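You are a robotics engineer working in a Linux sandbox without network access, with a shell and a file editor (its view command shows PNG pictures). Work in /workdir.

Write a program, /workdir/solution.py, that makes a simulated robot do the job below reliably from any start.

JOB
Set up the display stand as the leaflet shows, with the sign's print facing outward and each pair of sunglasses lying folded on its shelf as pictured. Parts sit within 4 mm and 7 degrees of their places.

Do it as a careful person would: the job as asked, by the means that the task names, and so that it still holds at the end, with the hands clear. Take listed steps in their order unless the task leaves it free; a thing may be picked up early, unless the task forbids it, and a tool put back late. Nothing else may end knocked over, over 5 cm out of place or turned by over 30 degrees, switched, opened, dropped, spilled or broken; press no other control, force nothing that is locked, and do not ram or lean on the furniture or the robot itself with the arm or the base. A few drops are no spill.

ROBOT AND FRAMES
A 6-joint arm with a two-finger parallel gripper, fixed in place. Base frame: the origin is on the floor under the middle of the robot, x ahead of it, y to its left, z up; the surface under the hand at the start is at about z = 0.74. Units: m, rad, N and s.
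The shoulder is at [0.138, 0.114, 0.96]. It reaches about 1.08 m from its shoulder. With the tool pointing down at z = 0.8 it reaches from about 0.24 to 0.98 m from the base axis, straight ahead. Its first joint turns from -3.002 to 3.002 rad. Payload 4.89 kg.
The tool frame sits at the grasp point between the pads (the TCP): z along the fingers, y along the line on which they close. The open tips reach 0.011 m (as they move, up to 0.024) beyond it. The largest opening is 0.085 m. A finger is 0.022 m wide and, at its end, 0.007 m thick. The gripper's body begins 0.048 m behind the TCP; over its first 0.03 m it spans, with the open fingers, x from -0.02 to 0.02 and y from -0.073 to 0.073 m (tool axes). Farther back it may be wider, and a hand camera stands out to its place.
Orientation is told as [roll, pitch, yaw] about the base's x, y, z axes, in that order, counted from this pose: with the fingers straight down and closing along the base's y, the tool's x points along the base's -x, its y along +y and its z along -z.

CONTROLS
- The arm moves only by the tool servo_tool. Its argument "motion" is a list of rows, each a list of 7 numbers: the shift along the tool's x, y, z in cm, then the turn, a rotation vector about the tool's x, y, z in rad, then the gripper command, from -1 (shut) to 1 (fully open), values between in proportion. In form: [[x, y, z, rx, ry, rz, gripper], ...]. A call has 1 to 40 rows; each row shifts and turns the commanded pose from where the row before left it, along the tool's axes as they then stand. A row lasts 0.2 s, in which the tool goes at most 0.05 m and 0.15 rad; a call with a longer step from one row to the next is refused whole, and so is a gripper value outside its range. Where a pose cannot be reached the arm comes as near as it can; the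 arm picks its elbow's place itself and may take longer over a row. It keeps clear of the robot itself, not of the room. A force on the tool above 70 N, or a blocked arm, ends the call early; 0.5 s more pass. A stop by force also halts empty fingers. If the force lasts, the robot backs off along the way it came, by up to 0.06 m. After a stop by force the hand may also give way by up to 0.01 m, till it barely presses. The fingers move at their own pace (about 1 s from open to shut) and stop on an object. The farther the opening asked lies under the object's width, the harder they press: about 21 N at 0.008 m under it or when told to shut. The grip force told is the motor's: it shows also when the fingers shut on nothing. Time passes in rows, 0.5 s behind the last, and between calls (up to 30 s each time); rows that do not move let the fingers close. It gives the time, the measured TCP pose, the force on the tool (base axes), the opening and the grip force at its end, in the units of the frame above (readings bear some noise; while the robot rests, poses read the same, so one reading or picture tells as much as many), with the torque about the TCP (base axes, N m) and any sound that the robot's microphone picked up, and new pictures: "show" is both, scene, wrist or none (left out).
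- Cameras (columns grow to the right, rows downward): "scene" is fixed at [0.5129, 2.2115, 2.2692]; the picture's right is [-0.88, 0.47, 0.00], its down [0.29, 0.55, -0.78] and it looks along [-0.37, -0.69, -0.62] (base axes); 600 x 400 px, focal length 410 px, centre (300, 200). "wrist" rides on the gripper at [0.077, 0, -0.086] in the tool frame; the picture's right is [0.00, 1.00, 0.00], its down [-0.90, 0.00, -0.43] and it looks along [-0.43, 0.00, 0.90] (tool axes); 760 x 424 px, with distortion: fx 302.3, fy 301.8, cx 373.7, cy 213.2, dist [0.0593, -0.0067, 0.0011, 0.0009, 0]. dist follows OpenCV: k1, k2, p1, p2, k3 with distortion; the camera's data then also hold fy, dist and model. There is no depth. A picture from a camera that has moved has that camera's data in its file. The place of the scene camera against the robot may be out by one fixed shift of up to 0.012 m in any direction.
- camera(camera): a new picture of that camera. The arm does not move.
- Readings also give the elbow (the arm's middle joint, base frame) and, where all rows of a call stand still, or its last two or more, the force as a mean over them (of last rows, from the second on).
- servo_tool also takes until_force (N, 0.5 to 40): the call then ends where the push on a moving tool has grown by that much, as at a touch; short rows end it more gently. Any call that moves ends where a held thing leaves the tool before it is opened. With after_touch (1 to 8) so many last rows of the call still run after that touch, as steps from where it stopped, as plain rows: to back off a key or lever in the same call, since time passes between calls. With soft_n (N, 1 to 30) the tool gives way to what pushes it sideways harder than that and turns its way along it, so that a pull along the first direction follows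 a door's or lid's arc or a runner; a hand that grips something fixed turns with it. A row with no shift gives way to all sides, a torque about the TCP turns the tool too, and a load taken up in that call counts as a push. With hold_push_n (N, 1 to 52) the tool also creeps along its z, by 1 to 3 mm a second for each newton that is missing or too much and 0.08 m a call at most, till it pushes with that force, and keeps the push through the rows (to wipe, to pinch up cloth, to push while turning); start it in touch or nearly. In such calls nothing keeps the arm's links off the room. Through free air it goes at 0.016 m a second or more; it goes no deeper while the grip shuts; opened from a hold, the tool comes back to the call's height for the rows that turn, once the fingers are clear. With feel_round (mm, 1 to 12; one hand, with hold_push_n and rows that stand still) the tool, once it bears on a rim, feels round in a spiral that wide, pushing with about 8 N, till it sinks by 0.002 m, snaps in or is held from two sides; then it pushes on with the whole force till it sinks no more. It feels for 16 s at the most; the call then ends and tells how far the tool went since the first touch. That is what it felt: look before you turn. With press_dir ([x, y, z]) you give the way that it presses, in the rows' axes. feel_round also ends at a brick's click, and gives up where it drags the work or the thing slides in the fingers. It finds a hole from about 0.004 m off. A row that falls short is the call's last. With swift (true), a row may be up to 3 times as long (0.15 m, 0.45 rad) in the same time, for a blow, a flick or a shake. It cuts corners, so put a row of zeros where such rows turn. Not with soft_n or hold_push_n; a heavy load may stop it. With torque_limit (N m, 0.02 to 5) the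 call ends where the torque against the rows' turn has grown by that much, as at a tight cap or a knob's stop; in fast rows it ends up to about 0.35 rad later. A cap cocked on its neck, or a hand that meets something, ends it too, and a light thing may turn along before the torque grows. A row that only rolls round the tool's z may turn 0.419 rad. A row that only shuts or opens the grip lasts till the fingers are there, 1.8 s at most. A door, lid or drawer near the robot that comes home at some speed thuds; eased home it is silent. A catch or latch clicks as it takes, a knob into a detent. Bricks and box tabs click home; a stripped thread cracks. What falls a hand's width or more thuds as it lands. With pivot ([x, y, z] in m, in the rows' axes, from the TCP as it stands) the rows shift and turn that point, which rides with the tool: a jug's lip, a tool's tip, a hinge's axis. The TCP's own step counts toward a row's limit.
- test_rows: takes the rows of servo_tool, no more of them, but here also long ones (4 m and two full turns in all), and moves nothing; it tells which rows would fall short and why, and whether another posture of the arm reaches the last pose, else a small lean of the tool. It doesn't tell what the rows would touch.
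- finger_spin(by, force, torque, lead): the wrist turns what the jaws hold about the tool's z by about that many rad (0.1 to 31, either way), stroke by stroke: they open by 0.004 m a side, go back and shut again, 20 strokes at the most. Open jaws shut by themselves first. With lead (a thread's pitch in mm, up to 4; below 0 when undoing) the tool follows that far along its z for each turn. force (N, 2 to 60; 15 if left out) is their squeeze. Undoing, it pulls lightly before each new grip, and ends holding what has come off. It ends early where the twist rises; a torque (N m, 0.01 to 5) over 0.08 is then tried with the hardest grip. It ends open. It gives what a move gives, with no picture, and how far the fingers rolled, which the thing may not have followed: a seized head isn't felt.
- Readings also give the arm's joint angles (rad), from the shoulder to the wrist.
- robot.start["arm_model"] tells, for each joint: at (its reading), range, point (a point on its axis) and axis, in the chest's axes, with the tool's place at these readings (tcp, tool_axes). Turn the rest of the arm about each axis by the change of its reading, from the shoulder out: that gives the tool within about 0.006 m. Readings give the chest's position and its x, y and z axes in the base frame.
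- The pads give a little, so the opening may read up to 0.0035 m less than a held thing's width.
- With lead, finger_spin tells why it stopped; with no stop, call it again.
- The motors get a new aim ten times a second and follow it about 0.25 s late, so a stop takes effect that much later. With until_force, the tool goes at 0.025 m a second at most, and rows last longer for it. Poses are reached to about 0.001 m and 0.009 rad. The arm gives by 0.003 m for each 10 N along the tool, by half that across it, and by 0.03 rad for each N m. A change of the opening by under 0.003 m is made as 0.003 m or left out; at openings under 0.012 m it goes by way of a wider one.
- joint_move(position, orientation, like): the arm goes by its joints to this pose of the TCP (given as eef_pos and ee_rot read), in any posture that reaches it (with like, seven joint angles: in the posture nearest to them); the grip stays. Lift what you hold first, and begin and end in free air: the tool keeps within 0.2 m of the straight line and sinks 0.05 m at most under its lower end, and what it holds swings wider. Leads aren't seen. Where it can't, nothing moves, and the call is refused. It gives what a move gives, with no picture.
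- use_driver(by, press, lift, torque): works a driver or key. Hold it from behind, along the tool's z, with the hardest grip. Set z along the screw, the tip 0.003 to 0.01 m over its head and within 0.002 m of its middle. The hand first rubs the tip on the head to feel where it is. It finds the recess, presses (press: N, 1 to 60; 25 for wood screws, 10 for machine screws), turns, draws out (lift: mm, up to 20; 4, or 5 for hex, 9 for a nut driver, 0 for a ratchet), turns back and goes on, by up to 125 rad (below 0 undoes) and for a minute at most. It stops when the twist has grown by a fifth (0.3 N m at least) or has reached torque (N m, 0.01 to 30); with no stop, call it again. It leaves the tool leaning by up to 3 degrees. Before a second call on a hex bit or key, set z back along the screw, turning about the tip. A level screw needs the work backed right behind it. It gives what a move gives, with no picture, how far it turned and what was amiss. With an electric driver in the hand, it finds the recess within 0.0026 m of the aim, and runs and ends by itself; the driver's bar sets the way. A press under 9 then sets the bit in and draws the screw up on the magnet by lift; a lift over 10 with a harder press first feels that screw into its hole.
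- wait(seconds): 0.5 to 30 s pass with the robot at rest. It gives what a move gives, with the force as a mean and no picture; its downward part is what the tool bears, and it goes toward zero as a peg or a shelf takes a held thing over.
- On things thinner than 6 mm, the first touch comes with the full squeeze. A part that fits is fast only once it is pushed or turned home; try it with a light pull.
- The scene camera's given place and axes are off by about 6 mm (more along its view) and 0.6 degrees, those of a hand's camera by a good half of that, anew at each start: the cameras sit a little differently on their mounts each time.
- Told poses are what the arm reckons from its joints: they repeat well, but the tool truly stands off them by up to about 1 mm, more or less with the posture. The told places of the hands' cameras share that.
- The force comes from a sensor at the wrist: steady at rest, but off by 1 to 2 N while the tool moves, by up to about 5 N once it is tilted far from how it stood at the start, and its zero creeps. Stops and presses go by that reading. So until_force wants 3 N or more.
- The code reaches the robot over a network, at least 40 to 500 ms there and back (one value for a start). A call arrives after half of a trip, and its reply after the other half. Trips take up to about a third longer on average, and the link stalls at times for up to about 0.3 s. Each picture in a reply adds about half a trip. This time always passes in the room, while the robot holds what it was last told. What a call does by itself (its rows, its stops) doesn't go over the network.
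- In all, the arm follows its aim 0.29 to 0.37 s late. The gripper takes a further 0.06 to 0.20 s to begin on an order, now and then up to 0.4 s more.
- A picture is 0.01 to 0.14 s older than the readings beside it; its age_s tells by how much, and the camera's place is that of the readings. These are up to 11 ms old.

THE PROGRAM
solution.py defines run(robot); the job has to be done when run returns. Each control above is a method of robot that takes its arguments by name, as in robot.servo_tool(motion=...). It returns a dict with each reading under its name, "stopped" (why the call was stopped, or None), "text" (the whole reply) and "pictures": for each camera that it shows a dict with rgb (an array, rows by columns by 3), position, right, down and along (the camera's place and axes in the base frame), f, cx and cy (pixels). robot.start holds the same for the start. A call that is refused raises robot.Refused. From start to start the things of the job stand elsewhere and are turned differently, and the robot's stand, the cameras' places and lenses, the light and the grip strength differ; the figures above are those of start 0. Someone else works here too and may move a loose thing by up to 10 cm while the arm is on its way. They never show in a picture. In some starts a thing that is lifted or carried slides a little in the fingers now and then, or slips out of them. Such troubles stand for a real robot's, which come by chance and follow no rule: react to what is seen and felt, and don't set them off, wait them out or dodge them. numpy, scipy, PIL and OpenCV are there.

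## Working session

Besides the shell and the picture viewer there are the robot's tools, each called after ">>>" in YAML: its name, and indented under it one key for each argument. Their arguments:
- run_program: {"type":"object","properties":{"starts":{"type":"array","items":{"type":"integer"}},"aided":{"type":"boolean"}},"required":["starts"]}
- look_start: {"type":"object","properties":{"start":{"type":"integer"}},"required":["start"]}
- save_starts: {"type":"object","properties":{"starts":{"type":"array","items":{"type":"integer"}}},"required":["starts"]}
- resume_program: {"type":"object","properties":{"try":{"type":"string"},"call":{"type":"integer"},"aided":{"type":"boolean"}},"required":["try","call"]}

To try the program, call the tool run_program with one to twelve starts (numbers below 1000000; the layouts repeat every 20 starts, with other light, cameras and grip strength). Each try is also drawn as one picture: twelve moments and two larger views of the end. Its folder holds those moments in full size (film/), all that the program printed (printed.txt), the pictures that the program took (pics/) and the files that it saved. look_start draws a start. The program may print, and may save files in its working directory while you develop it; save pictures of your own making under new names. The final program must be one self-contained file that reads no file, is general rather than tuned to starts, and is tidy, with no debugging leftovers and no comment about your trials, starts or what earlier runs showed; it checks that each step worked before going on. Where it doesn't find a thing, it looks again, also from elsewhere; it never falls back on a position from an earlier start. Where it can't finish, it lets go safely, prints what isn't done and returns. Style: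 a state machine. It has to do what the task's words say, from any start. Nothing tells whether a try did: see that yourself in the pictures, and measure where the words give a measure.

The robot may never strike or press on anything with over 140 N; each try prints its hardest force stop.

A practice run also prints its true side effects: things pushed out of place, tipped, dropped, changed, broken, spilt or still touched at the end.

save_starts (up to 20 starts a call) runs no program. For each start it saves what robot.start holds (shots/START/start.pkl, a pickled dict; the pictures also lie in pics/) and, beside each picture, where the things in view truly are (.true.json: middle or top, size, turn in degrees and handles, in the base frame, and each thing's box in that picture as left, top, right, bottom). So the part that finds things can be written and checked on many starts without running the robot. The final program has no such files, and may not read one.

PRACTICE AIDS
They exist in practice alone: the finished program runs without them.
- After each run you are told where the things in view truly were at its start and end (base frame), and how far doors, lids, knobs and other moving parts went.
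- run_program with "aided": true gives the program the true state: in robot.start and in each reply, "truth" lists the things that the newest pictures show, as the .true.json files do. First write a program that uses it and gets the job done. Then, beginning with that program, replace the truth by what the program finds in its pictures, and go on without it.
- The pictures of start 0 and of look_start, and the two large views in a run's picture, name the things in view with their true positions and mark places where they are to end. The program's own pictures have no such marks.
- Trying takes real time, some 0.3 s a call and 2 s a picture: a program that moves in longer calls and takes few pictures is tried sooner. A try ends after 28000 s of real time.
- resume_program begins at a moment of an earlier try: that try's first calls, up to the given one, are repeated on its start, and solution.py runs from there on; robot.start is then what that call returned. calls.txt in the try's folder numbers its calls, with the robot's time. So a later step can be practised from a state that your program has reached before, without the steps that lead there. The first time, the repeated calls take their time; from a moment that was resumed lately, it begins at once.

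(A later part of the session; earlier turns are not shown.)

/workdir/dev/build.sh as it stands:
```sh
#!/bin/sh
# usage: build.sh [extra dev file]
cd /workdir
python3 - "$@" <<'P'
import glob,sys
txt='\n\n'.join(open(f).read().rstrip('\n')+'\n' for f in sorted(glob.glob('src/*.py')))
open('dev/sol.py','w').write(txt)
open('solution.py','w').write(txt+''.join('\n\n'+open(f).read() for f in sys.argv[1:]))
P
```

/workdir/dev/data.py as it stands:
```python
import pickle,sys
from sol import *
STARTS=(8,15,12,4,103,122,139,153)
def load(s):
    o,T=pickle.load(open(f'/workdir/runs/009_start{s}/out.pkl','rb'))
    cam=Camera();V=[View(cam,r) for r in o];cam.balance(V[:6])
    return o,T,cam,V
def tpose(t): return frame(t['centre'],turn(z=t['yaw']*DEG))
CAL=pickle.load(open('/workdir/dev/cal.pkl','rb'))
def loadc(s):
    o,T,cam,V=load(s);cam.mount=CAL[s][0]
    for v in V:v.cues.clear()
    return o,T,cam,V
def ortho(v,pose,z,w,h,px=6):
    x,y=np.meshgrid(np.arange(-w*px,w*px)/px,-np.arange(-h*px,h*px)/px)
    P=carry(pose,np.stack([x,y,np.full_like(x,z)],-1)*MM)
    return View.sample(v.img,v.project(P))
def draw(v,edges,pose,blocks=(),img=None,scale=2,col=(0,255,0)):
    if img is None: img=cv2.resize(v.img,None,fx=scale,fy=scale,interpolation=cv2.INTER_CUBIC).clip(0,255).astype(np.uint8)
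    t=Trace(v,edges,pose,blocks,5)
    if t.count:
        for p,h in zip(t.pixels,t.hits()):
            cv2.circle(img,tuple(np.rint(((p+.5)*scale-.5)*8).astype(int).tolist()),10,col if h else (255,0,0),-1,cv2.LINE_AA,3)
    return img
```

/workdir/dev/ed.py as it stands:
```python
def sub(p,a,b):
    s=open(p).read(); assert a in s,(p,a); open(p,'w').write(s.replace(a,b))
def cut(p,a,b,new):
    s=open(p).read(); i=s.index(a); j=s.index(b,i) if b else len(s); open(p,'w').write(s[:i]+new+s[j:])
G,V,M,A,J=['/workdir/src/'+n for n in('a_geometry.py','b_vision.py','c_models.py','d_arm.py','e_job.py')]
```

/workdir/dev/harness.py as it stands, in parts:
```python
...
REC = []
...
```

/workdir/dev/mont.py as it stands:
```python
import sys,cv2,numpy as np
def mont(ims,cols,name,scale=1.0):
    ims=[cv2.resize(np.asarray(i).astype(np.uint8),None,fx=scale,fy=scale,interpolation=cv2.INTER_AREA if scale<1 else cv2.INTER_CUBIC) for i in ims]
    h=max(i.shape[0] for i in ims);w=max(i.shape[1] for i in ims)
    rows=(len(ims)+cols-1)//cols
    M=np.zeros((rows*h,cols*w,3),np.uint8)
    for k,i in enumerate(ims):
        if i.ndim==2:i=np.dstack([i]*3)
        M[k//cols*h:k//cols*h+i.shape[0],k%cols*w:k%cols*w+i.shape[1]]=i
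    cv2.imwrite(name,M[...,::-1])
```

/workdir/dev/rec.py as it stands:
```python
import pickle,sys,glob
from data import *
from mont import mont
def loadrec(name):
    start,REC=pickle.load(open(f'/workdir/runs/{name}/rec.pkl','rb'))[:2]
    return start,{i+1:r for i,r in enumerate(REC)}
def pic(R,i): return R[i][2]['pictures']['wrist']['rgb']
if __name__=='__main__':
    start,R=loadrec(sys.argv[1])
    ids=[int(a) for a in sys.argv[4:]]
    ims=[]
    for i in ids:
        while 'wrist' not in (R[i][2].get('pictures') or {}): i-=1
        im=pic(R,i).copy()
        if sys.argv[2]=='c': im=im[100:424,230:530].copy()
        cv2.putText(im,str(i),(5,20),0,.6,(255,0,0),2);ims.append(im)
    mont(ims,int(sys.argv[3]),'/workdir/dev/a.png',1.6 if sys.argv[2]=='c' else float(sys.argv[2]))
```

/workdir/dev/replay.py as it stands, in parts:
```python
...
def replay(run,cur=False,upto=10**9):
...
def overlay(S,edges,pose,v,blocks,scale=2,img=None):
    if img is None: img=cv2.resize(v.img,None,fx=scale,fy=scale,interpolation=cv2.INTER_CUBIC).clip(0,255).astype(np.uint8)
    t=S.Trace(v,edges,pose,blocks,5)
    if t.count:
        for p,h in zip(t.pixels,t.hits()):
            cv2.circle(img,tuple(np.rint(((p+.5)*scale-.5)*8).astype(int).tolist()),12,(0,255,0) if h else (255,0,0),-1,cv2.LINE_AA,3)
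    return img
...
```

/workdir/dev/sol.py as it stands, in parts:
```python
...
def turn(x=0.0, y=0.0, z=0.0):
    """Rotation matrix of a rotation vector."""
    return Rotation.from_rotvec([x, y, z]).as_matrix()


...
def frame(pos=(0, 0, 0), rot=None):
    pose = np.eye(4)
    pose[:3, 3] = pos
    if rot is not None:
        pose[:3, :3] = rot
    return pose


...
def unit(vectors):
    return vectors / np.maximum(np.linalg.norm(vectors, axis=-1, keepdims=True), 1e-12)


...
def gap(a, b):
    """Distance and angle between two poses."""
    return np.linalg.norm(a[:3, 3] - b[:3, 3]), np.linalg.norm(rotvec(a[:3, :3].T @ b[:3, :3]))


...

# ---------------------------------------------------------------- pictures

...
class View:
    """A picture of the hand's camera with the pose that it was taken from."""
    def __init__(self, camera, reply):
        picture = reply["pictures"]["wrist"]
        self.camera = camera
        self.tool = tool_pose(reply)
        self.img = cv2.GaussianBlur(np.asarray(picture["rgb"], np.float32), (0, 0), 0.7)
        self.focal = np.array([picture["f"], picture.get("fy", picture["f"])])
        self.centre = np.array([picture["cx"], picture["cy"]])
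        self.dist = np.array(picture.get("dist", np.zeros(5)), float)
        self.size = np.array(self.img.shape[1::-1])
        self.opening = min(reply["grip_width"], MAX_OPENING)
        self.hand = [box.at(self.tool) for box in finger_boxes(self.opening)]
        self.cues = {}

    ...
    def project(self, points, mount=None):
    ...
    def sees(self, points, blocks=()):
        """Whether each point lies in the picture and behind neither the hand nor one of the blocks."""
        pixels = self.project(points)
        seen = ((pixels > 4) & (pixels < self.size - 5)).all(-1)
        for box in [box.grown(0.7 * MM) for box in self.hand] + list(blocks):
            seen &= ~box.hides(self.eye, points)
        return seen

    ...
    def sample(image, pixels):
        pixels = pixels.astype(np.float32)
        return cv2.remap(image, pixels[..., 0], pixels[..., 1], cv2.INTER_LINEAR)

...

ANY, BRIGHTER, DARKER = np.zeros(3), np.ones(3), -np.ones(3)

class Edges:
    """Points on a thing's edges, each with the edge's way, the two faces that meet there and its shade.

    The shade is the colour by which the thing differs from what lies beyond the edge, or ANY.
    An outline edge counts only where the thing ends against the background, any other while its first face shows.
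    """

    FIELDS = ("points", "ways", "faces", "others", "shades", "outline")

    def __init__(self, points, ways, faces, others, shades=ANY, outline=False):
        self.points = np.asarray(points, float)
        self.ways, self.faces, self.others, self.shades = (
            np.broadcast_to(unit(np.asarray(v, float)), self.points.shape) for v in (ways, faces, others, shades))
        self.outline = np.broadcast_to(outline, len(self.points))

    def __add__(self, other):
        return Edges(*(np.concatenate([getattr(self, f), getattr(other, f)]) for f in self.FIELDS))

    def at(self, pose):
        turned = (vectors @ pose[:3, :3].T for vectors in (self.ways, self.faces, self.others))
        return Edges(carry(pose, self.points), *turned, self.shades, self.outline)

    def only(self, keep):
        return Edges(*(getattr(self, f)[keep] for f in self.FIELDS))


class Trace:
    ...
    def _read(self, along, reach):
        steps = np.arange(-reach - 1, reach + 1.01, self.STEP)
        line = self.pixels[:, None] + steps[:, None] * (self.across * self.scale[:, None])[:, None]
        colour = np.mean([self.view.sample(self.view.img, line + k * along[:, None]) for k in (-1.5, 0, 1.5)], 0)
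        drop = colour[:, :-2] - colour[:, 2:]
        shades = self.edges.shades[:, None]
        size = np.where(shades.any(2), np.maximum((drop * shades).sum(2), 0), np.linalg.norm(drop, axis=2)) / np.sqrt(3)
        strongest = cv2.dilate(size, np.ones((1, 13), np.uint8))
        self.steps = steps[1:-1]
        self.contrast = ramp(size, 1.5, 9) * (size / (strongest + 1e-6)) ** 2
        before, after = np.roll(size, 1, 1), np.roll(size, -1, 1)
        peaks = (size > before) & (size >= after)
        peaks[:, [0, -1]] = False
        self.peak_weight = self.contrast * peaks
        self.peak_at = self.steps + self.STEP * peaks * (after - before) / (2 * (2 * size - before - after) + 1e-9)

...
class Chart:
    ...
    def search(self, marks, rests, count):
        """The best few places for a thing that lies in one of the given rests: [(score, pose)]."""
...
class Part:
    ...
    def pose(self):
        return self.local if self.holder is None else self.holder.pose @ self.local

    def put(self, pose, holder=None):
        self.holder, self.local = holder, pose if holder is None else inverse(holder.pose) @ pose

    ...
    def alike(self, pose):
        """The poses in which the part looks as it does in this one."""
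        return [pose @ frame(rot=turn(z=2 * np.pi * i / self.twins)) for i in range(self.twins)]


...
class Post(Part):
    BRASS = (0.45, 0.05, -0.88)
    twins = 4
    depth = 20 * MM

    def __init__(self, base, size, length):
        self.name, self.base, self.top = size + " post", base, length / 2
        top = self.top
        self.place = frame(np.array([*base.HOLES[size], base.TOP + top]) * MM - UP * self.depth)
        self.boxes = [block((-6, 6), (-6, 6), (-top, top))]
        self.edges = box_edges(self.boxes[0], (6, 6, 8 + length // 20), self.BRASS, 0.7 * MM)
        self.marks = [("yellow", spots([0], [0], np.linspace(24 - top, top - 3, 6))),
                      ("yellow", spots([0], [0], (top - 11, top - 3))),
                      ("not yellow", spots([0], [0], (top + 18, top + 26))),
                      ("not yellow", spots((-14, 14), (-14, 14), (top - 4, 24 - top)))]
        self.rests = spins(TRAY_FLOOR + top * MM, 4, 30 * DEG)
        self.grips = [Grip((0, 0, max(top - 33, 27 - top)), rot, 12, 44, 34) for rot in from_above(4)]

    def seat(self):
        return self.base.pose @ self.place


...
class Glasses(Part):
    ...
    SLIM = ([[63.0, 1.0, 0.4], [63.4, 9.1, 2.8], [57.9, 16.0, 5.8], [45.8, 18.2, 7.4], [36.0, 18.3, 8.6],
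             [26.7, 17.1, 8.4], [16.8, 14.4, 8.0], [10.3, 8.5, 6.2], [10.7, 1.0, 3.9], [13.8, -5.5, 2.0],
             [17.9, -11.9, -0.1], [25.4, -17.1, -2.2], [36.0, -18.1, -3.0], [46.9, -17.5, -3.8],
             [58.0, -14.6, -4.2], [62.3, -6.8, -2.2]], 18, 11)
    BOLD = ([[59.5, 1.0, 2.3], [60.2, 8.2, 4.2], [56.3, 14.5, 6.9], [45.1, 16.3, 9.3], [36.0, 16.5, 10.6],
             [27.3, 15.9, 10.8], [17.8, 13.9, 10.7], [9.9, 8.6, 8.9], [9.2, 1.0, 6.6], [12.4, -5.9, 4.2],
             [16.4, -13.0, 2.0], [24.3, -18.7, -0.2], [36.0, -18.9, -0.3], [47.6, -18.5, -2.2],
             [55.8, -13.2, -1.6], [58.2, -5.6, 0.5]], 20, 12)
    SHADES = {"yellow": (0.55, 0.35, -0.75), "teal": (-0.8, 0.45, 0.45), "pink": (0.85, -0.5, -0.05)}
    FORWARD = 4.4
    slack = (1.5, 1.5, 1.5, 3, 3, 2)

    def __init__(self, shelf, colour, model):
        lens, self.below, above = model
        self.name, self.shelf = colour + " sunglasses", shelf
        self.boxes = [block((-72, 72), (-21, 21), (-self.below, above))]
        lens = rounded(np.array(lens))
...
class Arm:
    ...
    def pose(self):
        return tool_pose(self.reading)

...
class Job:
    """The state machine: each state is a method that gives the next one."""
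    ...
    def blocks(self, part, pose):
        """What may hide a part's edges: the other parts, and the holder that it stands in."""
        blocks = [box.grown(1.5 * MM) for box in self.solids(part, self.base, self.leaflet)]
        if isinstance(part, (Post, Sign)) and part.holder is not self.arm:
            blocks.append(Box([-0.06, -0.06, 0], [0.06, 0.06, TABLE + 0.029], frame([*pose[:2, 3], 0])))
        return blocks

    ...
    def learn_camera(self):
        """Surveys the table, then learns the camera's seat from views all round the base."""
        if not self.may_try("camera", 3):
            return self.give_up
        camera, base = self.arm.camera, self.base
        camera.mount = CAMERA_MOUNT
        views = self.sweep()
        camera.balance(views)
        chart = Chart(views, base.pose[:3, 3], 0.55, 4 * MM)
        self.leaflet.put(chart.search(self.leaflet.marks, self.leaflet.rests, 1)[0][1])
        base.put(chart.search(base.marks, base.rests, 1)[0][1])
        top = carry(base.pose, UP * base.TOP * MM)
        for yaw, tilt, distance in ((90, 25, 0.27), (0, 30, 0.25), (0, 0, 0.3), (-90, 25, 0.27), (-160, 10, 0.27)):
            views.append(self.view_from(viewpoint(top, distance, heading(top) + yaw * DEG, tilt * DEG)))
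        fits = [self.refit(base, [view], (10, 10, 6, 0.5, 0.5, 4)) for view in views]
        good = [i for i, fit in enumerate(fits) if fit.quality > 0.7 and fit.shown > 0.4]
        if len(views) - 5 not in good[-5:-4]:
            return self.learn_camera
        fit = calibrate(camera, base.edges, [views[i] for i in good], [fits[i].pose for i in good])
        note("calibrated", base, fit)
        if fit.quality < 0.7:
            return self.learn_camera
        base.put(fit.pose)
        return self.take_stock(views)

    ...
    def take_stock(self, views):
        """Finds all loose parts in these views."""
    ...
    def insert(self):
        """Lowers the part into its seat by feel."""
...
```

```bash
cd /workdir && cat > dev/odd.py <<'P'
"""odd.py RUNGLOB.. - prints only the unusual log lines"""
import sys,re,glob
for f in sorted(sum([glob.glob(f'/workdir/runs/{a}*/log.txt') for a in sys.argv[1:]],[])):
    print('==',f.split('/')[-2]);seen=set()
    for l in open(f):
        l=l.rstrip()
        if not l: continue
        tag=l[4:14].strip();odd=False
        q=re.search(r' q([\d.]+)',l);d=re.search(r' d\[([^\]]*)\] r\[([^\]]*)\]',l)
        if tag in('found','calibrated'):
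            odd=float(q[1])<.75 
        elif q:
            odd=float(q[1])<.75
            if d:
                dd=[abs(float(x)) for x in d[1].split()];rr=[abs(float(x)) for x in d[2].split()]
                odd|=max(dd)>2.2 or max(rr)>(7 if tag=='near' else 2.5)
        elif tag=='down': odd=float(re.search(r'\(np.float64\(([-\d.]+)',l)[1])>2.5
        elif tag in('lined','gripped'): odd=False
        else: odd=True
        if odd: print(re.sub(r'np.float64|; the commanded pose is now the measured one','',l)[:190])
P
python3 dev/odd.py 013
```

```text
== 013_start2
 27 found      short pos q0.66 s0.50 at [0.728  0.1267 0.7699] yaw 48.2
 36 held       short pos q0.69 s0.36 d[-0.1  0.1  0.1] r[-0.  -0.2  0. ]
 36   wide     short pos q0.81 s0.36 d[-0.7  0.1 -1.7] r[-0.  4.  0.]
 38 held       short pos q0.33 s0.41 d[1.8 0.1 1.8] r[-0. -0.  0.]
 38   wide     short pos q0.38 s0.36 d[-0.3  0.1  2.8] r[-0.  -4.1  0. ]
== 013_start3
 38 between    short pos q0.83 s0.68 d[-0.5 -1.7  3.6] r[0.  0.  1.6]
 42   wide     short pos q1.00 s0.55 d[ 0.1  0.2 10.5] r[ 0.2 -9.9  0.1]
 44 held       short pos q0.72 s0.66 d[-0.6  0.2 -0.1] r[ 0.3 -0.3  0.2]
 44   wide     short pos q0.90 s0.45 d[-1.3  0.2 -6.1] r[0.2 8.9 0.1]
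 57 held       medium po q0.73 s0.46 d[0.1 0.3 0.3] r[-0.1  0.2  0. ]
 57   wide     medium po q0.77 s0.54 d[-1.4  0.3 11.3] r[-0.1 -4.3  0. ]
102 between    sh-short  q0.55 s1.00 d[-0.   0.  -0.2] r[ 0.  0. -0.]
105 near       sh-short  q0.43 s1.00 d[-17.5   1.9  -0.5] r[ 0.   0.  -0.4]
207 found      teal sung q0.71 s1.00 at [ 0.4538 -0.1426  0.7638] yaw -97.4
221 found      teal sung q0.73 s1.00 at [ 0.454  -0.1427  0.7641] yaw -97.5
291 found      teal sung q0.73 s1.00 at [ 0.4538 -0.1424  0.7641] yaw -97.8
== 013_start5
 27 found      teal sung q0.64 s1.00 at [ 0.294  -0.4242  0.7649] yaw -145.4
 32 between    short pos q0.87 s0.68 d[-1.2 -1.   3.1] r[0. 0. 1.]
 36   wide     short pos q1.00 s0.55 d[1.2 0.4 7.9] r[ -0.3 -10.    0. ]
 38   wide     short pos q1.00 s0.36 d[-2.4 -0.2 -4.7] r[ 0.1  8.9 -0. ]
 52   wide     medium po q0.81 s0.44 d[-2.3  0.   3.1] r[-0.1  1.6 -0. ]
 68   wide     tall post q0.78 s0.52 d[-2.3 -0.   4. ] r[ 0.   1.7 -0. ]
126 between    sh-tall p q0.54 s1.00 d[ 0.   0.  -0.4] r[ 0.  0. -0.]
129 near       sh-tall p q0.48 s1.00 d[  6.  -19.5   0.1] r[0.  0.  0.2]
144 found      teal sung q0.65 s1.00 at [ 0.2932 -0.4235  0.765 ] yaw -144.9
== 013_start6
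 27 found      short pos q0.71 s0.50 at [ 0.6543 -0.0836  0.7699] yaw 39.5
 30 near       short pos q0.57 s0.64 d[ 2.2 11.8  0.2] r[0.  0.  7.1]
 45 found      short pos q0.74 s0.50 at [ 0.655  -0.0843  0.77  ] yaw 46.4
 48 near       short pos q1.00 s0.50 d[ 7.4  7.3 -0. ] r[ 0.   0.  -0.6]
 56 held       short pos q0.69 s0.36 d[ 0.2 -0.1 -0.1] r[ 0.1  0.3 -0. ]
 56   wide     short pos q0.94 s0.36 d[-1.  -0.1 -2.6] r[ 0.1  6.9 -0. ]
 58   wide     short pos q1.00 s0.36 d[-0.7  0.   4.7] r[-0.  -6.6  0. ]
 72 held       medium po q0.73 s0.46 d[ 0.3 -0.1  0.4] r[ 0.1  0.  -0.1]
 72   wide     medium po q0.81 s0.54 d[-1.3 -0.1 12.3] r[ 0.1 -5.4  0. ]
107   wide     sign     q1.00 s0.67 d[0.9 0.1 1.1] r[-0.2 -4.4  0.1]
109 down       sign     ((4.6), [-0.1, 0.0, 0.7], True)
110 down       sign     ((4.4), [0.0, -0.3, 0.6], True)
111 !! stopped in row 4: it sank and bears again, or is held from two sides
111 felt       sign     ([-0.0007, -0.0014, -0.0059], True)
123   wide     sh-short  q0.86 s0.69 d[0.2 0.1 2.6] r[-0.1  1.5 -0.2]
185 held       teal sung q0.71 s0.64 d[ 0.9 -0.6 -0.9] r[ 0.9  0.5 -0.9]
185   wide     teal sung q0.71 s0.64 d[ 1.1 -0.6 -1.1] r[ 0.9  0.7 -0.9]
188 held       teal sung q0.71 s0.66 d[ 0.2 -1.2 -0.1] r[ 2.7 -0.3 -0.6]
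188   wide     teal sung q0.75 s0.62 d[ 0.4 -1.3 -0.3] r[ 3.1 -0.1 -0.5]
== 013_start7
 40 down       short pos ((18.5), [-0.7, 0.2, 0.2], True)
 88   wide     sign     q1.00 s0.67 d[ 1.2 -0.1  1.1] r[-0.3 -4.3  0.1]
 90 down       sign     ((5.3), [0.5, 0.5, 1.0], True)
 91 down       sign     ((5.0), [0.2, -0.2, 1.9], True)
 92 !! stopped in row 4: it sank and bears again, or is held from two sides
 92 felt       sign     ([0.0004, -0.0009, -0.0058], True)
136 held       sh-tall p q0.58 s0.72 d[-0.1 -1.4 -0.2] r[ 0.1 -1.3  0. ]
136   wide     sh-tall p q0.95 s0.70 d[0.1 0.  5.9] r[-0.2 -1.  -0. ]
== 013_start9
 27 found      short pos q0.68 s0.50 at [0.6881 0.0884 0.7702] yaw 46.8
162 held       teal sung q0.86 s0.55 d[ 0.1 -1.8 -0.4] r[ 3.8 -0.3  0.3]
```

```bash
cd /workdir && sed -n '/^ 9[0-9]/,/^13[0-9]/p' runs/013_start3/log.txt | grep -v "found" | cut -c1-110; grep "sh-" runs/013_start5/log.txt | grep -E "^1[234]"| cut -c1-110; python3 - <<'P'
import sys;sys.path.insert(0,'/workdir/dev')
from rec import *
ims=[]
for run,ids in (('013_start3',(100,102,105)),('013_start5',(124,126,129))):
    s,R=loadrec(run)
    for i in ids:
        im=pic(R,i)[:,130:630].copy();cv2.putText(im,f'{run} {i} t={R[i][2]["t"]}',(5,20),0,.6,(255,0,0),2);ims.append(im)
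mont(ims,3,'/workdir/dev/a.png')
P
```

```text
 90 held       sign     q0.97 s0.65 d[-0.3  0.7  0.4] r[0.1 0.3 0.3] 
 92 held       sign     q0.95 s0.65 d[-0.2  0.5 -0.3] r[-0.1 -0.9 -0.2] 
 92 stand      base     q0.97 s0.43 d[-0.   0.3  0.2] r[ 0.   0.  -0.1] 
 93 lined      sign     [ 0.  -0.1 25.7]
 94 down       sign     (np.float64(0.5), [-0.1, 0.2, 1.1], True)
 97 stand      base     q1.00 s0.46 d[-0.2 -0.3 -0.3] r[ 0.   0.  -0.1] 
 97 placed     sign     q0.92 s0.60 d[ 0.2  0.  -0.1] r[0.2 0.3 0.7] 
100 near       sh-short  q1.00 s1.00 d[-0.5 -0.5  0. ] r[ 0.  0. -0.] 
102 between    sh-short  q0.55 s1.00 d[-0.   0.  -0.2] r[ 0.  0. -0.] 
105 near       sh-short  q0.43 s1.00 d[-17.5   1.9  -0.5] r[ 0.   0.  -0.4] 
123 near       sh-short  q1.00 s1.00 d[-0.1 -0.3 -0.5] r[ 0.   0.  -0.2] 
125 between    sh-short  q0.96 s1.00 d[-0.4 -0.   0.1] r[ 0.  0. -0.] 
126 gripped    sh-short  (0.048, 21.1, [0.4, -0.4, 0.5])
128 held       sh-short  q0.98 s0.68 d[-0.   0.4  0.4] r[-0.  -0.3  0.1] 
130 held       sh-short  q0.85 s0.67 d[0.1 0.5 0. ] r[ 0.  -0.1  0.1] 
121 placed     sh-medium q1.00 s1.00 d[ 0.2 -0.1  0.2] r[-0.2 -0.1 -0.2] 
124 near       sh-tall p q1.00 s1.00 d[-0.8  0.6  0.3] r[0.  0.  0.1] 
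126 between    sh-tall p q0.54 s1.00 d[ 0.   0.  -0.4] r[ 0.  0. -0.] 
129 near       sh-tall p q0.48 s1.00 d[  6.  -19.5   0.1] r[0.  0.  0.2] 
144 found      sh-tall p q0.91 s1.00 at [ 0.6824 -0.043   0.7574] yaw 42.1 
147 near       sh-tall p q1.00 s1.00 d[-0.5  0.3  0.1] r[ 0.   0.  -0.1] 
149 between    sh-tall p q0.99 s1.00 d[-0.1 -0.1  0.1] r[0. 0. 0.] 
```

View /workdir/dev/a.png

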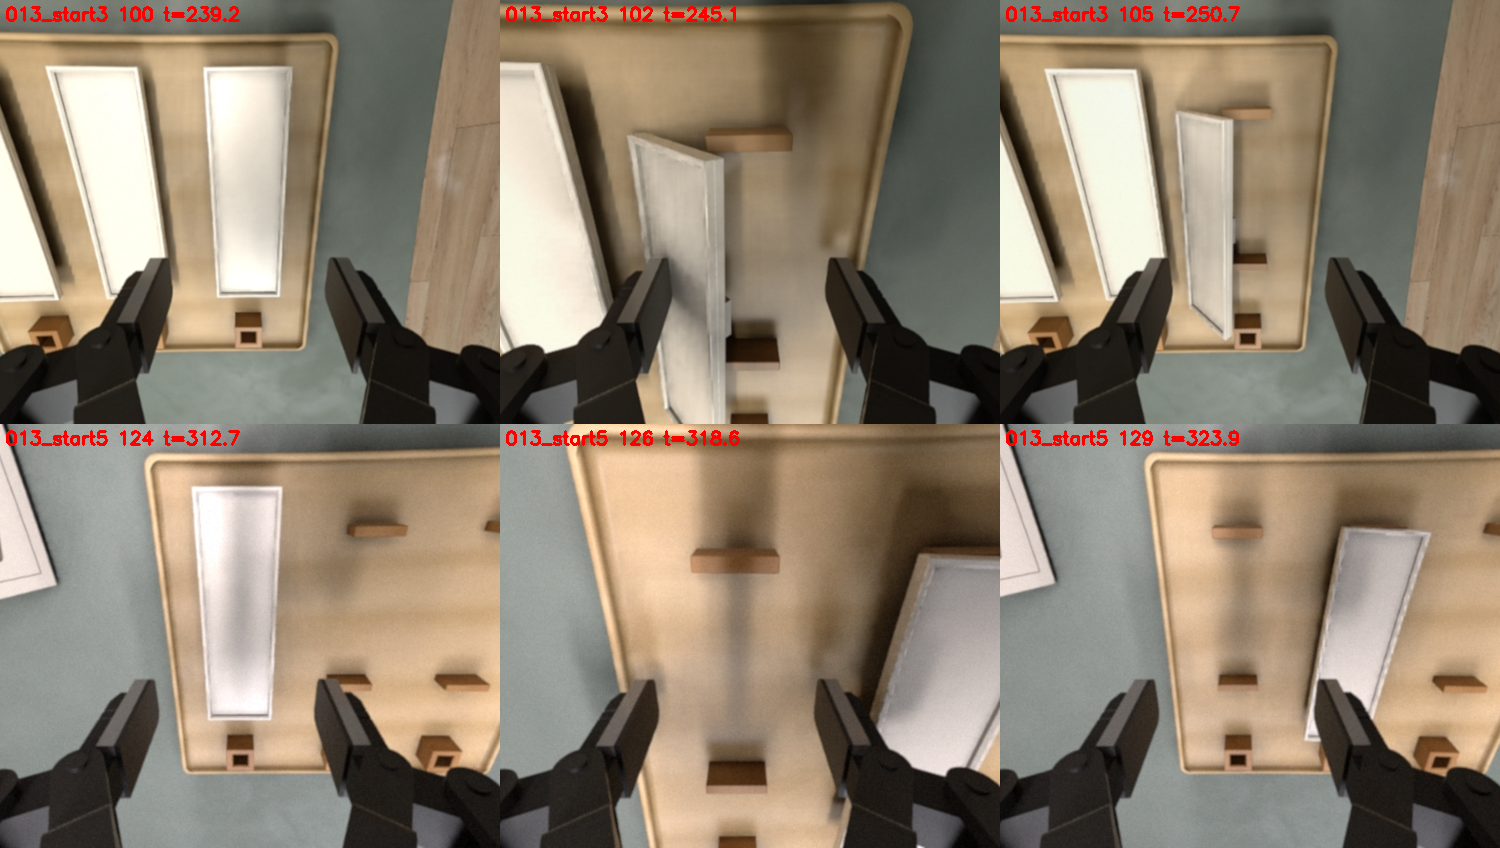

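```bash
cd /workdir
grep -E "sign|sh-tall" runs/013_start7/log.txt | cut -c1-100; SC=1.3 CROP=180,580,0,424 COLS=3 python3 dev/replay.py 013_start7 86:held 88:held 88:wide 134:held 136:held 136:wide
```

```text
 27 found      sh-tall p q0.89 s1.00 at [ 0.7305 -0.2483  0.7557] yaw 44.6 
 27 found      sign     q0.98 s0.53 at [ 0.1898 -0.6707  0.7743] yaw 129.6 
 81 near       sign     q1.00 s0.57 d[ 0.3  1.1 -0. ] r[ 0.  0. -1.] 0.8258749
 83 between    sign     q1.00 s0.57 d[0.2 0.1 0.3] r[ 0.  0. -0.] 
 84 gripped    sign     (0.0699, 43.1, [0.2, 0.7, 3.5])
 86 held       sign     q0.97 s0.65 d[0.1 0.  0. ] r[0.1 0.  0.2] 
 88 held       sign     q0.84 s0.63 d[ 0.3 -0.  -0.5] r[ 0.1 -0.9 -0.1] 
 88   wide     sign     q1.00 s0.67 d[ 1.2 -0.1  1.1] r[-0.3 -4.3  0.1] 
 89 lined      sign     [ 0.5 -0.2 25.7]
 90 down       sign     (np.float64(5.3), [0.5, 0.5, 1.0], True)
 91 down       sign     (np.float64(5.0), [0.2, -0.2, 1.9], True)
 92 felt       sign     ([0.0004, -0.0009, -0.0058], True)
 93 down       sign     (np.float64(-1.2), [-0.5, -0.1, 1.7], True)
 96 placed     sign     q0.97 s0.60 d[-0.  -0.6  0.2] r[ 0.1  0.4 -0.2] 
129 near       sh-tall p q1.00 s1.00 d[-0.2  0.7 -0.9] r[0.  0.  0.3] 
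131 between    sh-tall p q1.00 s1.00 d[-0.  -0.1 -0.2] r[ 0.  0. -0.] 
132 gripped    sh-tall p (0.0481, 42.5, [0.0, 0.0, 0.4])
134 held       sh-tall p q1.00 s0.70 d[0.2 0.1 0.2] r[-0.4 -0.3  0.1] 
136 held       sh-tall p q0.58 s0.72 d[-0.1 -1.4 -0.2] r[ 0.1 -1.3  0. ] 
136   wide     sh-tall p q0.95 s0.70 d[0.1 0.  5.9] r[-0.2 -1.  -0. ] 
137 lined      sh-tall p [ 0.2  0.1 19.8]
138 down       sh-tall p (np.float64(0.1), [-0.1, -0.3, 0.8], True)
141 placed     sh-tall p q1.00 s1.00 d[ 0.3 -0.  -0.1] r[ 0.1 -0.   0.1] 
```

View /workdir/dev/a.png

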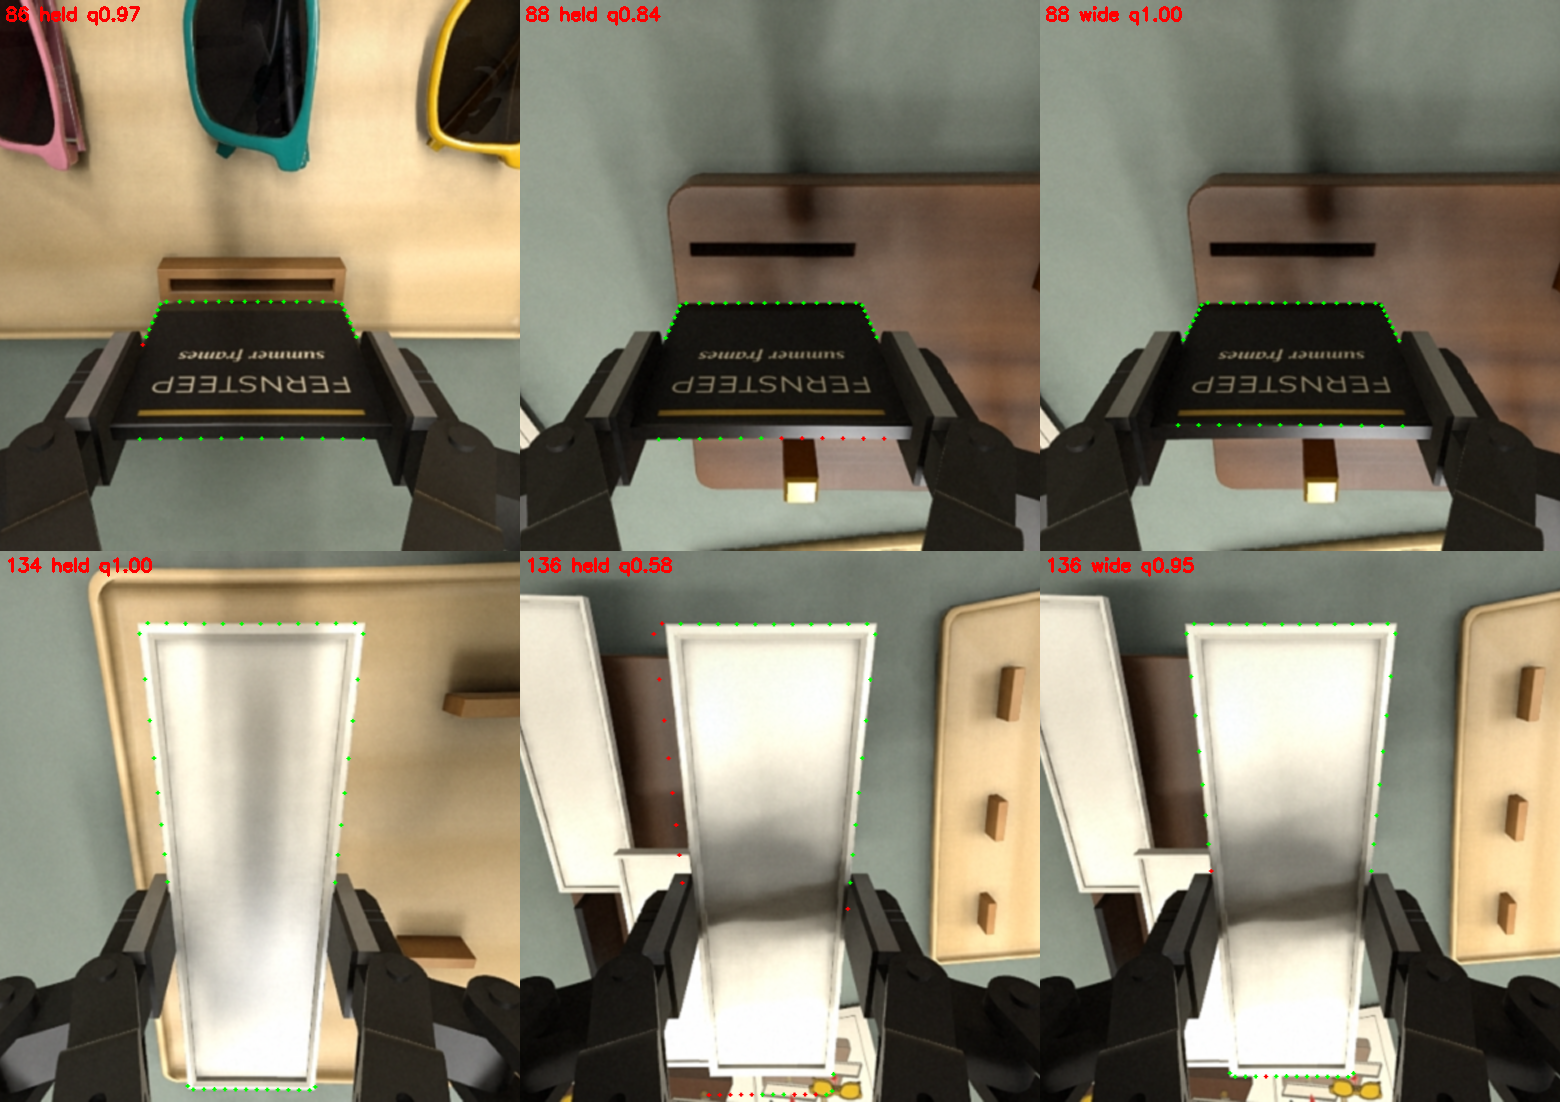

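```bash
cd /workdir
cat > dev/t3.py <<'P'
import sys,os,numpy as np,cv2
from replay import *
ims=[]
for run,want in (('013_start2',[(32,'between'),(36,'held'),(38,'held')]),('013_start3',[(38,'between'),(42,'held'),(44,'held')]),('013_start6',[(30,'near'),(56,'held'),(58,'held')])):
    S,job,cap=replay(run,upto=60)
    for n,tag,part,fit in cap:
        if (n,tag) in want:
            e,p,views,l,b,kw=fit.args
            k=2.2;crop=lambda im:im[int(150*k):int(340*k),int(335*k):int(415*k)].copy()
            im=crop(overlay(S,e,fit.pose,views[-1],b,k))
            cv2.putText(im,f'{n} {tag} {fit.quality:.2f}',(5,20),0,.6,(255,0,0),2)
            v=views[-1]
            lin=v.img@np.array([.45,.05,-.88])
            sat=(v.img[...,0]*.7+v.img[...,1]*.3-v.img[...,2])/(v.img[...,0]*.7+v.img[...,1]*.3+12)
            g=lambda a:crop(np.dstack([cv2.resize(a.astype(np.float32),None,fx=k,fy=k,interpolation=cv2.INTER_CUBIC).clip(0,255).astype(np.uint8)]*3))
            ims.append(np.vstack([im,g(128+lin*2),g(sat*255)]))
mont(ims,9,'/workdir/dev/a.png')
P
python3 dev/t3.py
```

```text
Not done: short post, medium post, tall post, sign, shelf for the short post, shelf for the medium post, shelf for the tall post, yellow sunglasses, teal sunglasses, pink sunglasses
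```

View /workdir/dev/a.png

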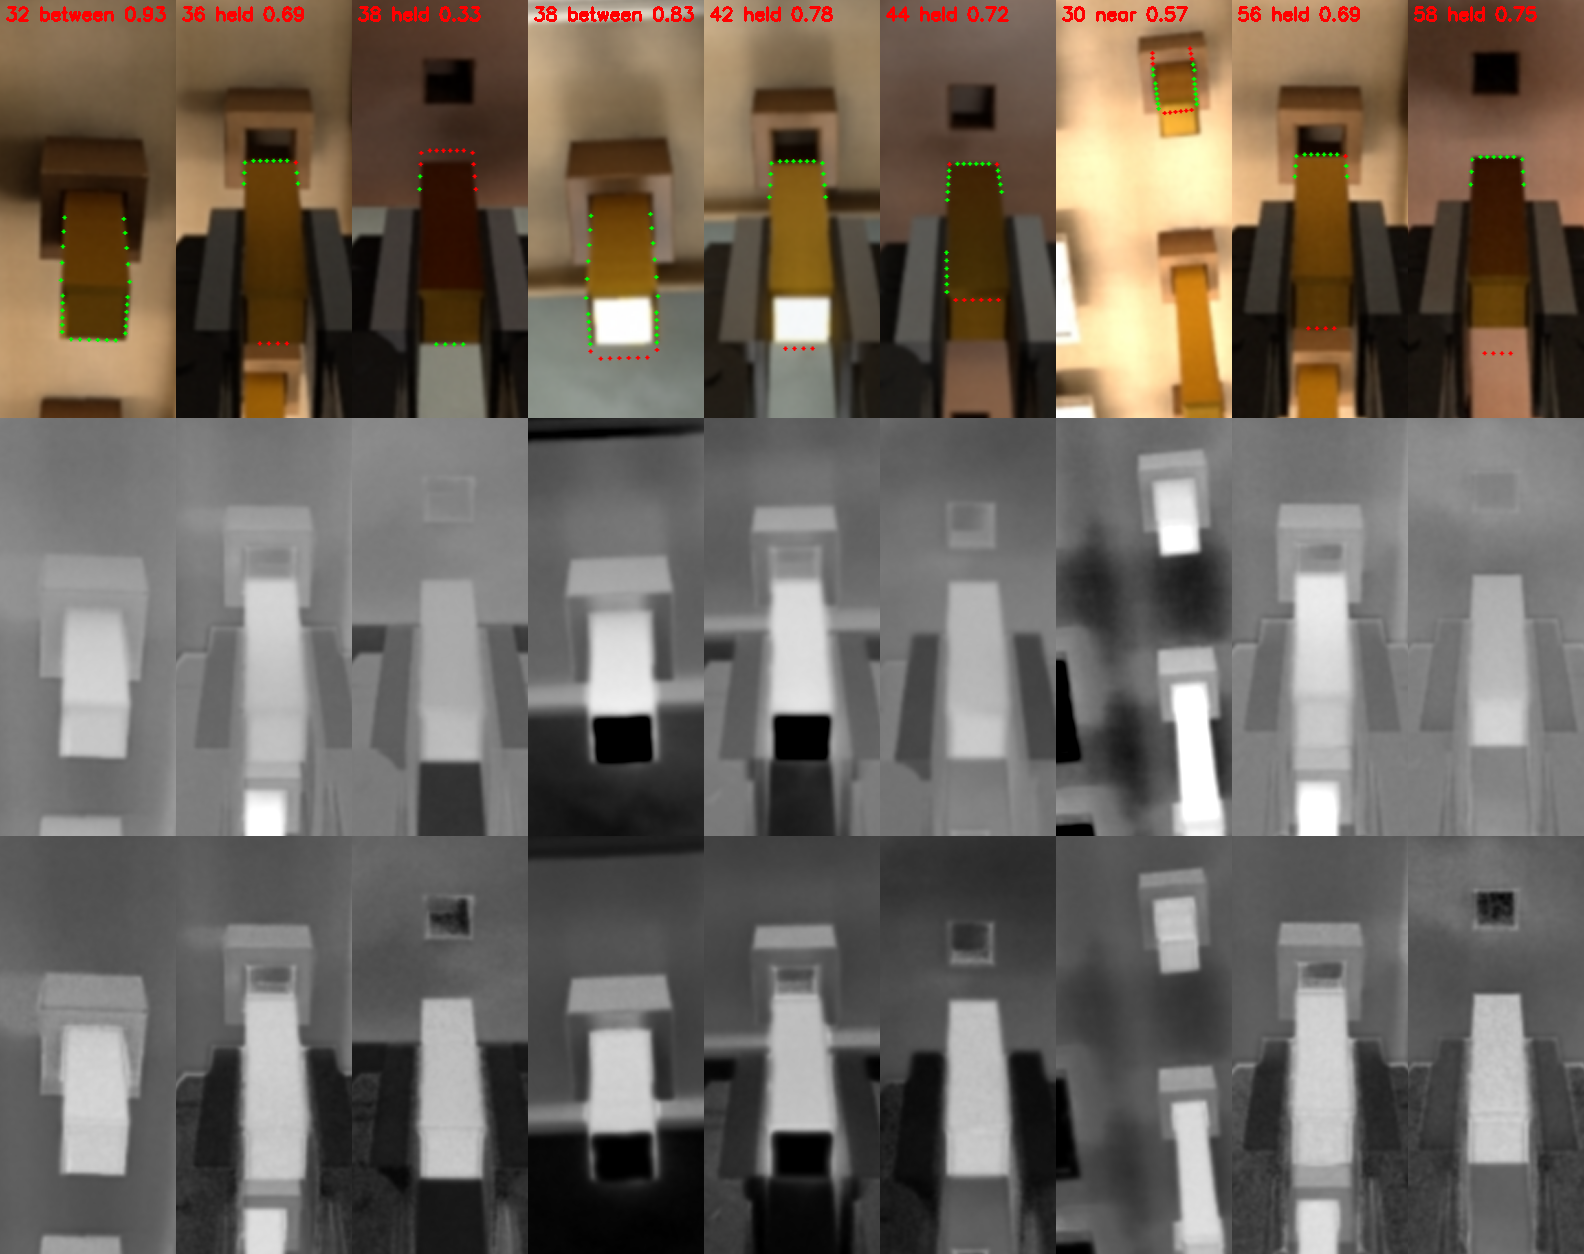

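```bash
cd /workdir
cat dev/data.py dev/t_find.py; python3 - <<'P'
import sys;sys.path.insert(0,'dev')
from ed import *
sub(V,"""        self.focal = np.array""","""        warm = self.img @ np.float32([0.7, 0.3, 0])
        self.layers = np.dstack([self.img, 160 * (warm - self.img[..., 2]) / (warm + 12)])
        self.focal = np.array""")
sub(V,"ANY, BRIGHTER, DARKER = np.zeros(3), np.ones(3), -np.ones(3)","ANY, BRIGHTER, DARKER, YELLOWER = (0, 0, 0, 0), (1, 1, 1, 0), (-1, -1, -1, 0), (0, 0, 0, 1)")
sub(V,"    The shade is the colour by which the thing differs from what lies beyond the edge, or ANY.\n","    The shade is the red, green, blue and yellowness by which the thing differs from what lies beyond the edge.\n")
sub(V,"""        self.ways, self.faces, self.others, self.shades = (
            np.broadcast_to(unit(np.asarray(v, float)), self.points.shape) for v in (ways, faces, others, shades))
""","""        self.ways, self.faces, self.others, self.shades = (
            np.broadcast_to(unit(np.asarray(v, float)), (len(points), np.shape(v)[-1]))
            for v in (ways, faces, others, shades))
""")
sub(V,"self.view.sample(self.view.img, line + k","self.view.sample(self.view.layers, line + k")
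sub(V,"        size = np.where(shades.any(2), np.maximum((drop * shades).sum(2), 0), np.linalg.norm(drop, axis=2)) / np.sqrt(3)\n",
"        size = np.where(shades.any(2), np.maximum((drop * shades).sum(2), 0), np.linalg.norm(drop[..., :3], axis=2))\n        size /= np.sqrt(3)\n")
sub(M,"    BRASS = (0.45, 0.05, -0.88)\n","")
sub(M,"self.BRASS","YELLOWER")
sub(M,'SHADES = {"yellow": (0.55, 0.35, -0.75), "teal": (-0.8, 0.45, 0.45), "pink": (0.85, -0.5, -0.05)}','SHADES = {"yellow": (0.55, 0.35, -0.75, 0), "teal": (-0.8, 0.45, 0.45, 0), "pink": (0.85, -0.5, -0.05, 0)}')
P
dev/build.sh dev/harness.py
```

```text
import pickle,sys
from sol import *
STARTS=(8,15,12,4,103,122,139,153)
def load(s):
    o,T=pickle.load(open(f'/workdir/runs/009_start{s}/out.pkl','rb'))
    cam=Camera();V=[View(cam,r) for r in o];cam.balance(V[:6])
    return o,T,cam,V
def tpose(t): return frame(t['centre'],turn(z=t['yaw']*DEG))
CAL=pickle.load(open('/workdir/dev/cal.pkl','rb'))
def loadc(s):
    o,T,cam,V=load(s);cam.mount=CAL[s][0]
    for v in V:v.cues.clear()
    return o,T,cam,V
def ortho(v,pose,z,w,h,px=6):
    x,y=np.meshgrid(np.arange(-w*px,w*px)/px,-np.arange(-h*px,h*px)/px)
    P=carry(pose,np.stack([x,y,np.full_like(x,z)],-1)*MM)
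    return View.sample(v.img,v.project(P))
def draw(v,edges,pose,blocks=(),img=None,scale=2,col=(0,255,0)):
    if img is None: img=cv2.resize(v.img,None,fx=scale,fy=scale,interpolation=cv2.INTER_CUBIC).clip(0,255).astype(np.uint8)
    t=Trace(v,edges,pose,blocks,5)
    if t.count:
        for p,h in zip(t.pixels,t.hits()):
            cv2.circle(img,tuple(np.rint(((p+.5)*scale-.5)*8).astype(int).tolist()),10,col if h else (255,0,0),-1,cv2.LINE_AA,3)
    return img
from data import *
import time
K={'display leaflet':Leaflet(),'pink sunglasses':Glasses('pink',Glasses.SLIM,18,11),'yellow sunglasses':Glasses('yellow',Glasses.SLIM,18,11),'teal sunglasses':Glasses('teal',Glasses.BOLD,20,12),'white display shelf':Shelf(),
'black name sign':Sign(),'tall brass post':Post('tall',120),'medium brass post':Post('medium',85),'short brass post':Post('short',50)}
if __name__=='__main__':
  for s in STARTS:
    o,T,cam,V=loadc(s);t0=time.time()
    ch=Chart(V[:11],[.55,-.15],.6,.004)
    print(s);known=[]
    for n,k in K.items():
        tr=[tpose(t) for m,t in T.items() if t['name']==n]
        if 'leaf' in n: tr=[tr[0]@frame([0,-.0965,-.133])]
        f=ch.search(k.marks,k.rests,3)
        out=[]
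        for a,p in f:
            e=min(tr,key=lambda t:gap(p,t)[0])
            out.append('%.2f d%3d a%4d'%(a,gap(p,e)[0]*1e3,wrap((heading(p[:,0])-heading(e[:,0]))*k.twins)/k.twins/DEG))
            if 'leaf' not in n:
                hold=[Box([-.1,-.1,0],[.1,.1,.764],frame([*p[:2,3],0]))] if 'post' in n or 'sign' in n else []
                F=max((fit_pose(k.edges,p@frame(rot=turn(z=y*DEG)),V[:11],[.004,.004,.0005,0,0,.15],hold) for y in ((0,30,60) if 'post' in n else (0,))),key=lambda F:F.quality)
                out[-1]+=' q%.2f d%5.1f a%3d'%(F.quality,gap(F.pose,e)[0]*1e3,wrap((heading(F.pose[:,0])-heading(e[:,0]))*k.twins)/k.twins/DEG)
        if 'shelf' not in n:
            known+=[b.at(f[0][1]).grown(.004) for b in k.boxes];ch.ignore(known)
        if 'sungl' not in n and 'shelf' not in n or s==8: print('   %-8s'%n[:8],' | '.join(out))
    print(round(time.time()-t0,1))
```

```bash
cd /workdir && cat > dev/bench.py <<'P'
"""bench.py RUN... : current take_stock on a run's survey views vs. the run's own close-up fits"""
import sys,os,pickle,time,numpy as np
from replay import replay
import sol as N
N.note=lambda *a,**k:None
np.set_printoptions(suppress=True,precision=1)
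def cache(run):
    p=f'/workdir/runs/{run}/bench.pkl'
    if not os.path.exists(p):
        S,job,cap=replay(run)
        n0=[c[0] for c in cap if c[1]=='found'][0] if any(c[1]=='found' for c in cap) else [int(l[:3]) for l in S.LOG if 'calibrated' in l][-1]
        reps=[r for _,_,r in S.REC[:n0] if 'wrist' in (r.get('pictures') or {})][-12:]
        tr={}
        for n,tag,part,fit in cap:
            if tag=='between' and fit.quality>.75: tr.setdefault(part.name,fit.pose)
        l=[l for l in S.LOG if 'calibrated' in l][-1]
        pos=[float(x) for x in l.split('at [')[1].split(']')[0].split()];yaw=float(l.split('yaw')[1])
        pickle.dump((S.REC[0][2],reps,job.arm.camera.mount,job.arm.camera.cast,N.frame(pos,N.turn(z=yaw*N.DEG)),job.leaflet.pose,tr),open(p,'wb'))
    return pickle.load(open(p,'rb'))
def setup(run):
    start,reps,mount,cast,base,leaf,tr=cache(run)
    class Rb:pass
    rb=Rb();rb.start=start;job=N.Job(rb);cam=job.arm.camera;cam.mount,cam.cast=mount,cast
    job.base.put(base);job.leaflet.put(leaf)
    return job,[N.View(cam,r) for r in reps],tr
if __name__=='__main__':
  for run in sys.argv[1:]:
    job,views,tr=setup(run);Q={}
    N.note=lambda tag,part,fit=None,*a,**k:Q.__setitem__(part.name,fit.quality) if tag=='found' else None
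    t=time.time();job.take_stock(views);out=[]
    for p in job.parts:
        if p.pose is None: out.append(p.name[:6]+' MISSING');continue
        ts=[v for k,v in tr.items() if k==p.name or ('shelf' in k and 'shelf' in p.name)]
        if not ts: out.append('%s q%.2f'%(p.name[:3],Q[p.name]));continue
        d,a=min((N.gap(t_,q) for t_ in ts for q in p.alike(p.pose)),key=lambda g:g[0]+g[1]*.01)
        out.append('%s q%.2f %.1f/%.0f'%(p.name[:3],Q[p.name],d*1e3,a/N.DEG))
    print(run[1:3],run[9:],' | '.join(out),'%.0fs'%(time.time()-t))
P
(python3 dev/bench.py 012_start0 012_start1 013_start2 013_start3 > /tmp/b1 2>&1 &  python3 dev/bench.py 013_start5 013_start6 013_start7 013_start9 > /tmp/b2 2>&1; wait); cat /tmp/b1 /tmp/b2 | grep -v "^Not done"
```

```text
12 0 sho q0.68 0.2/3 | med q1.00 1.8/13 | tal q1.00 1.2/14 | sig q0.95 2.1/1 | she q0.94 0.8/0 | she q0.90 1.0/0 | she q0.88 1.5/0 | yel q0.92 0.7/0 | tea q0.85 1.0/0 | pin q0.96 1.6/0 6s
12 1 sho q0.70 0.7/3 | med q1.00 1.5/3 | tal q1.00 0.5/4 | sig q0.89 0.8/0 | she q0.86 1.4/0 | she q0.85 1.6/0 | she q0.83 1.7/0 | yel q0.97 0.2/0 | tea q0.97 1.3/0 | pin q0.95 1.5/0 5s
13 2 sho q0.67 0.8/1 | med q0.98 | tal q0.95 | sig q0.93 | she q0.87 | she q0.85 | she q0.81 | yel q0.95 | tea q0.88 | pin q0.99 6s
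13 3 sho q0.78 5.1/6 | med q0.77 1.2/2 | tal q0.94 1.3/8 | sig q0.83 1.7/0 | she q0.91 82.6/0 | she q0.91 1.7/0 | she q0.88 1.2/0 | yel q0.89 | tea q0.78 | pin q0.93 4sbash:  3890 Killed                     python3 dev/bench.py 013_start5 013_start6 013_start7 013_start9 > /tmp/b2 2>&1
```

```bash
cd /workdir && free -m; cat /sys/fs/cgroup/memory.max 2>/dev/null; cat > dev/t4.py <<'P'
from bench import *
from replay import overlay,mont,cv2
ims=[]
for run in ('012_start0','013_start3'):
    job,views,tr=setup(run);job.take_stock(views);p=job.posts[0];n=0
    for v in views:
        c=v.project(p.pose[:3,3])
        if v.sees(p.pose[None,:3,3])[0] and 25<c[0]<735 and 25<c[1]<399 and n<6:
            n+=1;im=overlay(N,p.edges,p.pose,v,job.blocks(p,p.pose),5);x,y=(c*5).astype(int)
            sat=np.dstack([cv2.resize(v.layers[...,3]*1.6,None,fx=5,fy=5,interpolation=cv2.INTER_CUBIC).clip(0,255).astype(np.uint8)]*3)
            ims.append(np.vstack([a[y-120:y+120,x-120:x+120] for a in(im,sat)]))
mont(ims,6,'/workdir/dev/a.png')
P
python3 dev/t4.py
```

```text
               total        used        free      shared  buff/cache   available
Mem:            3984         349        3639          13         215        3635
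Swap:              0           0           0
```

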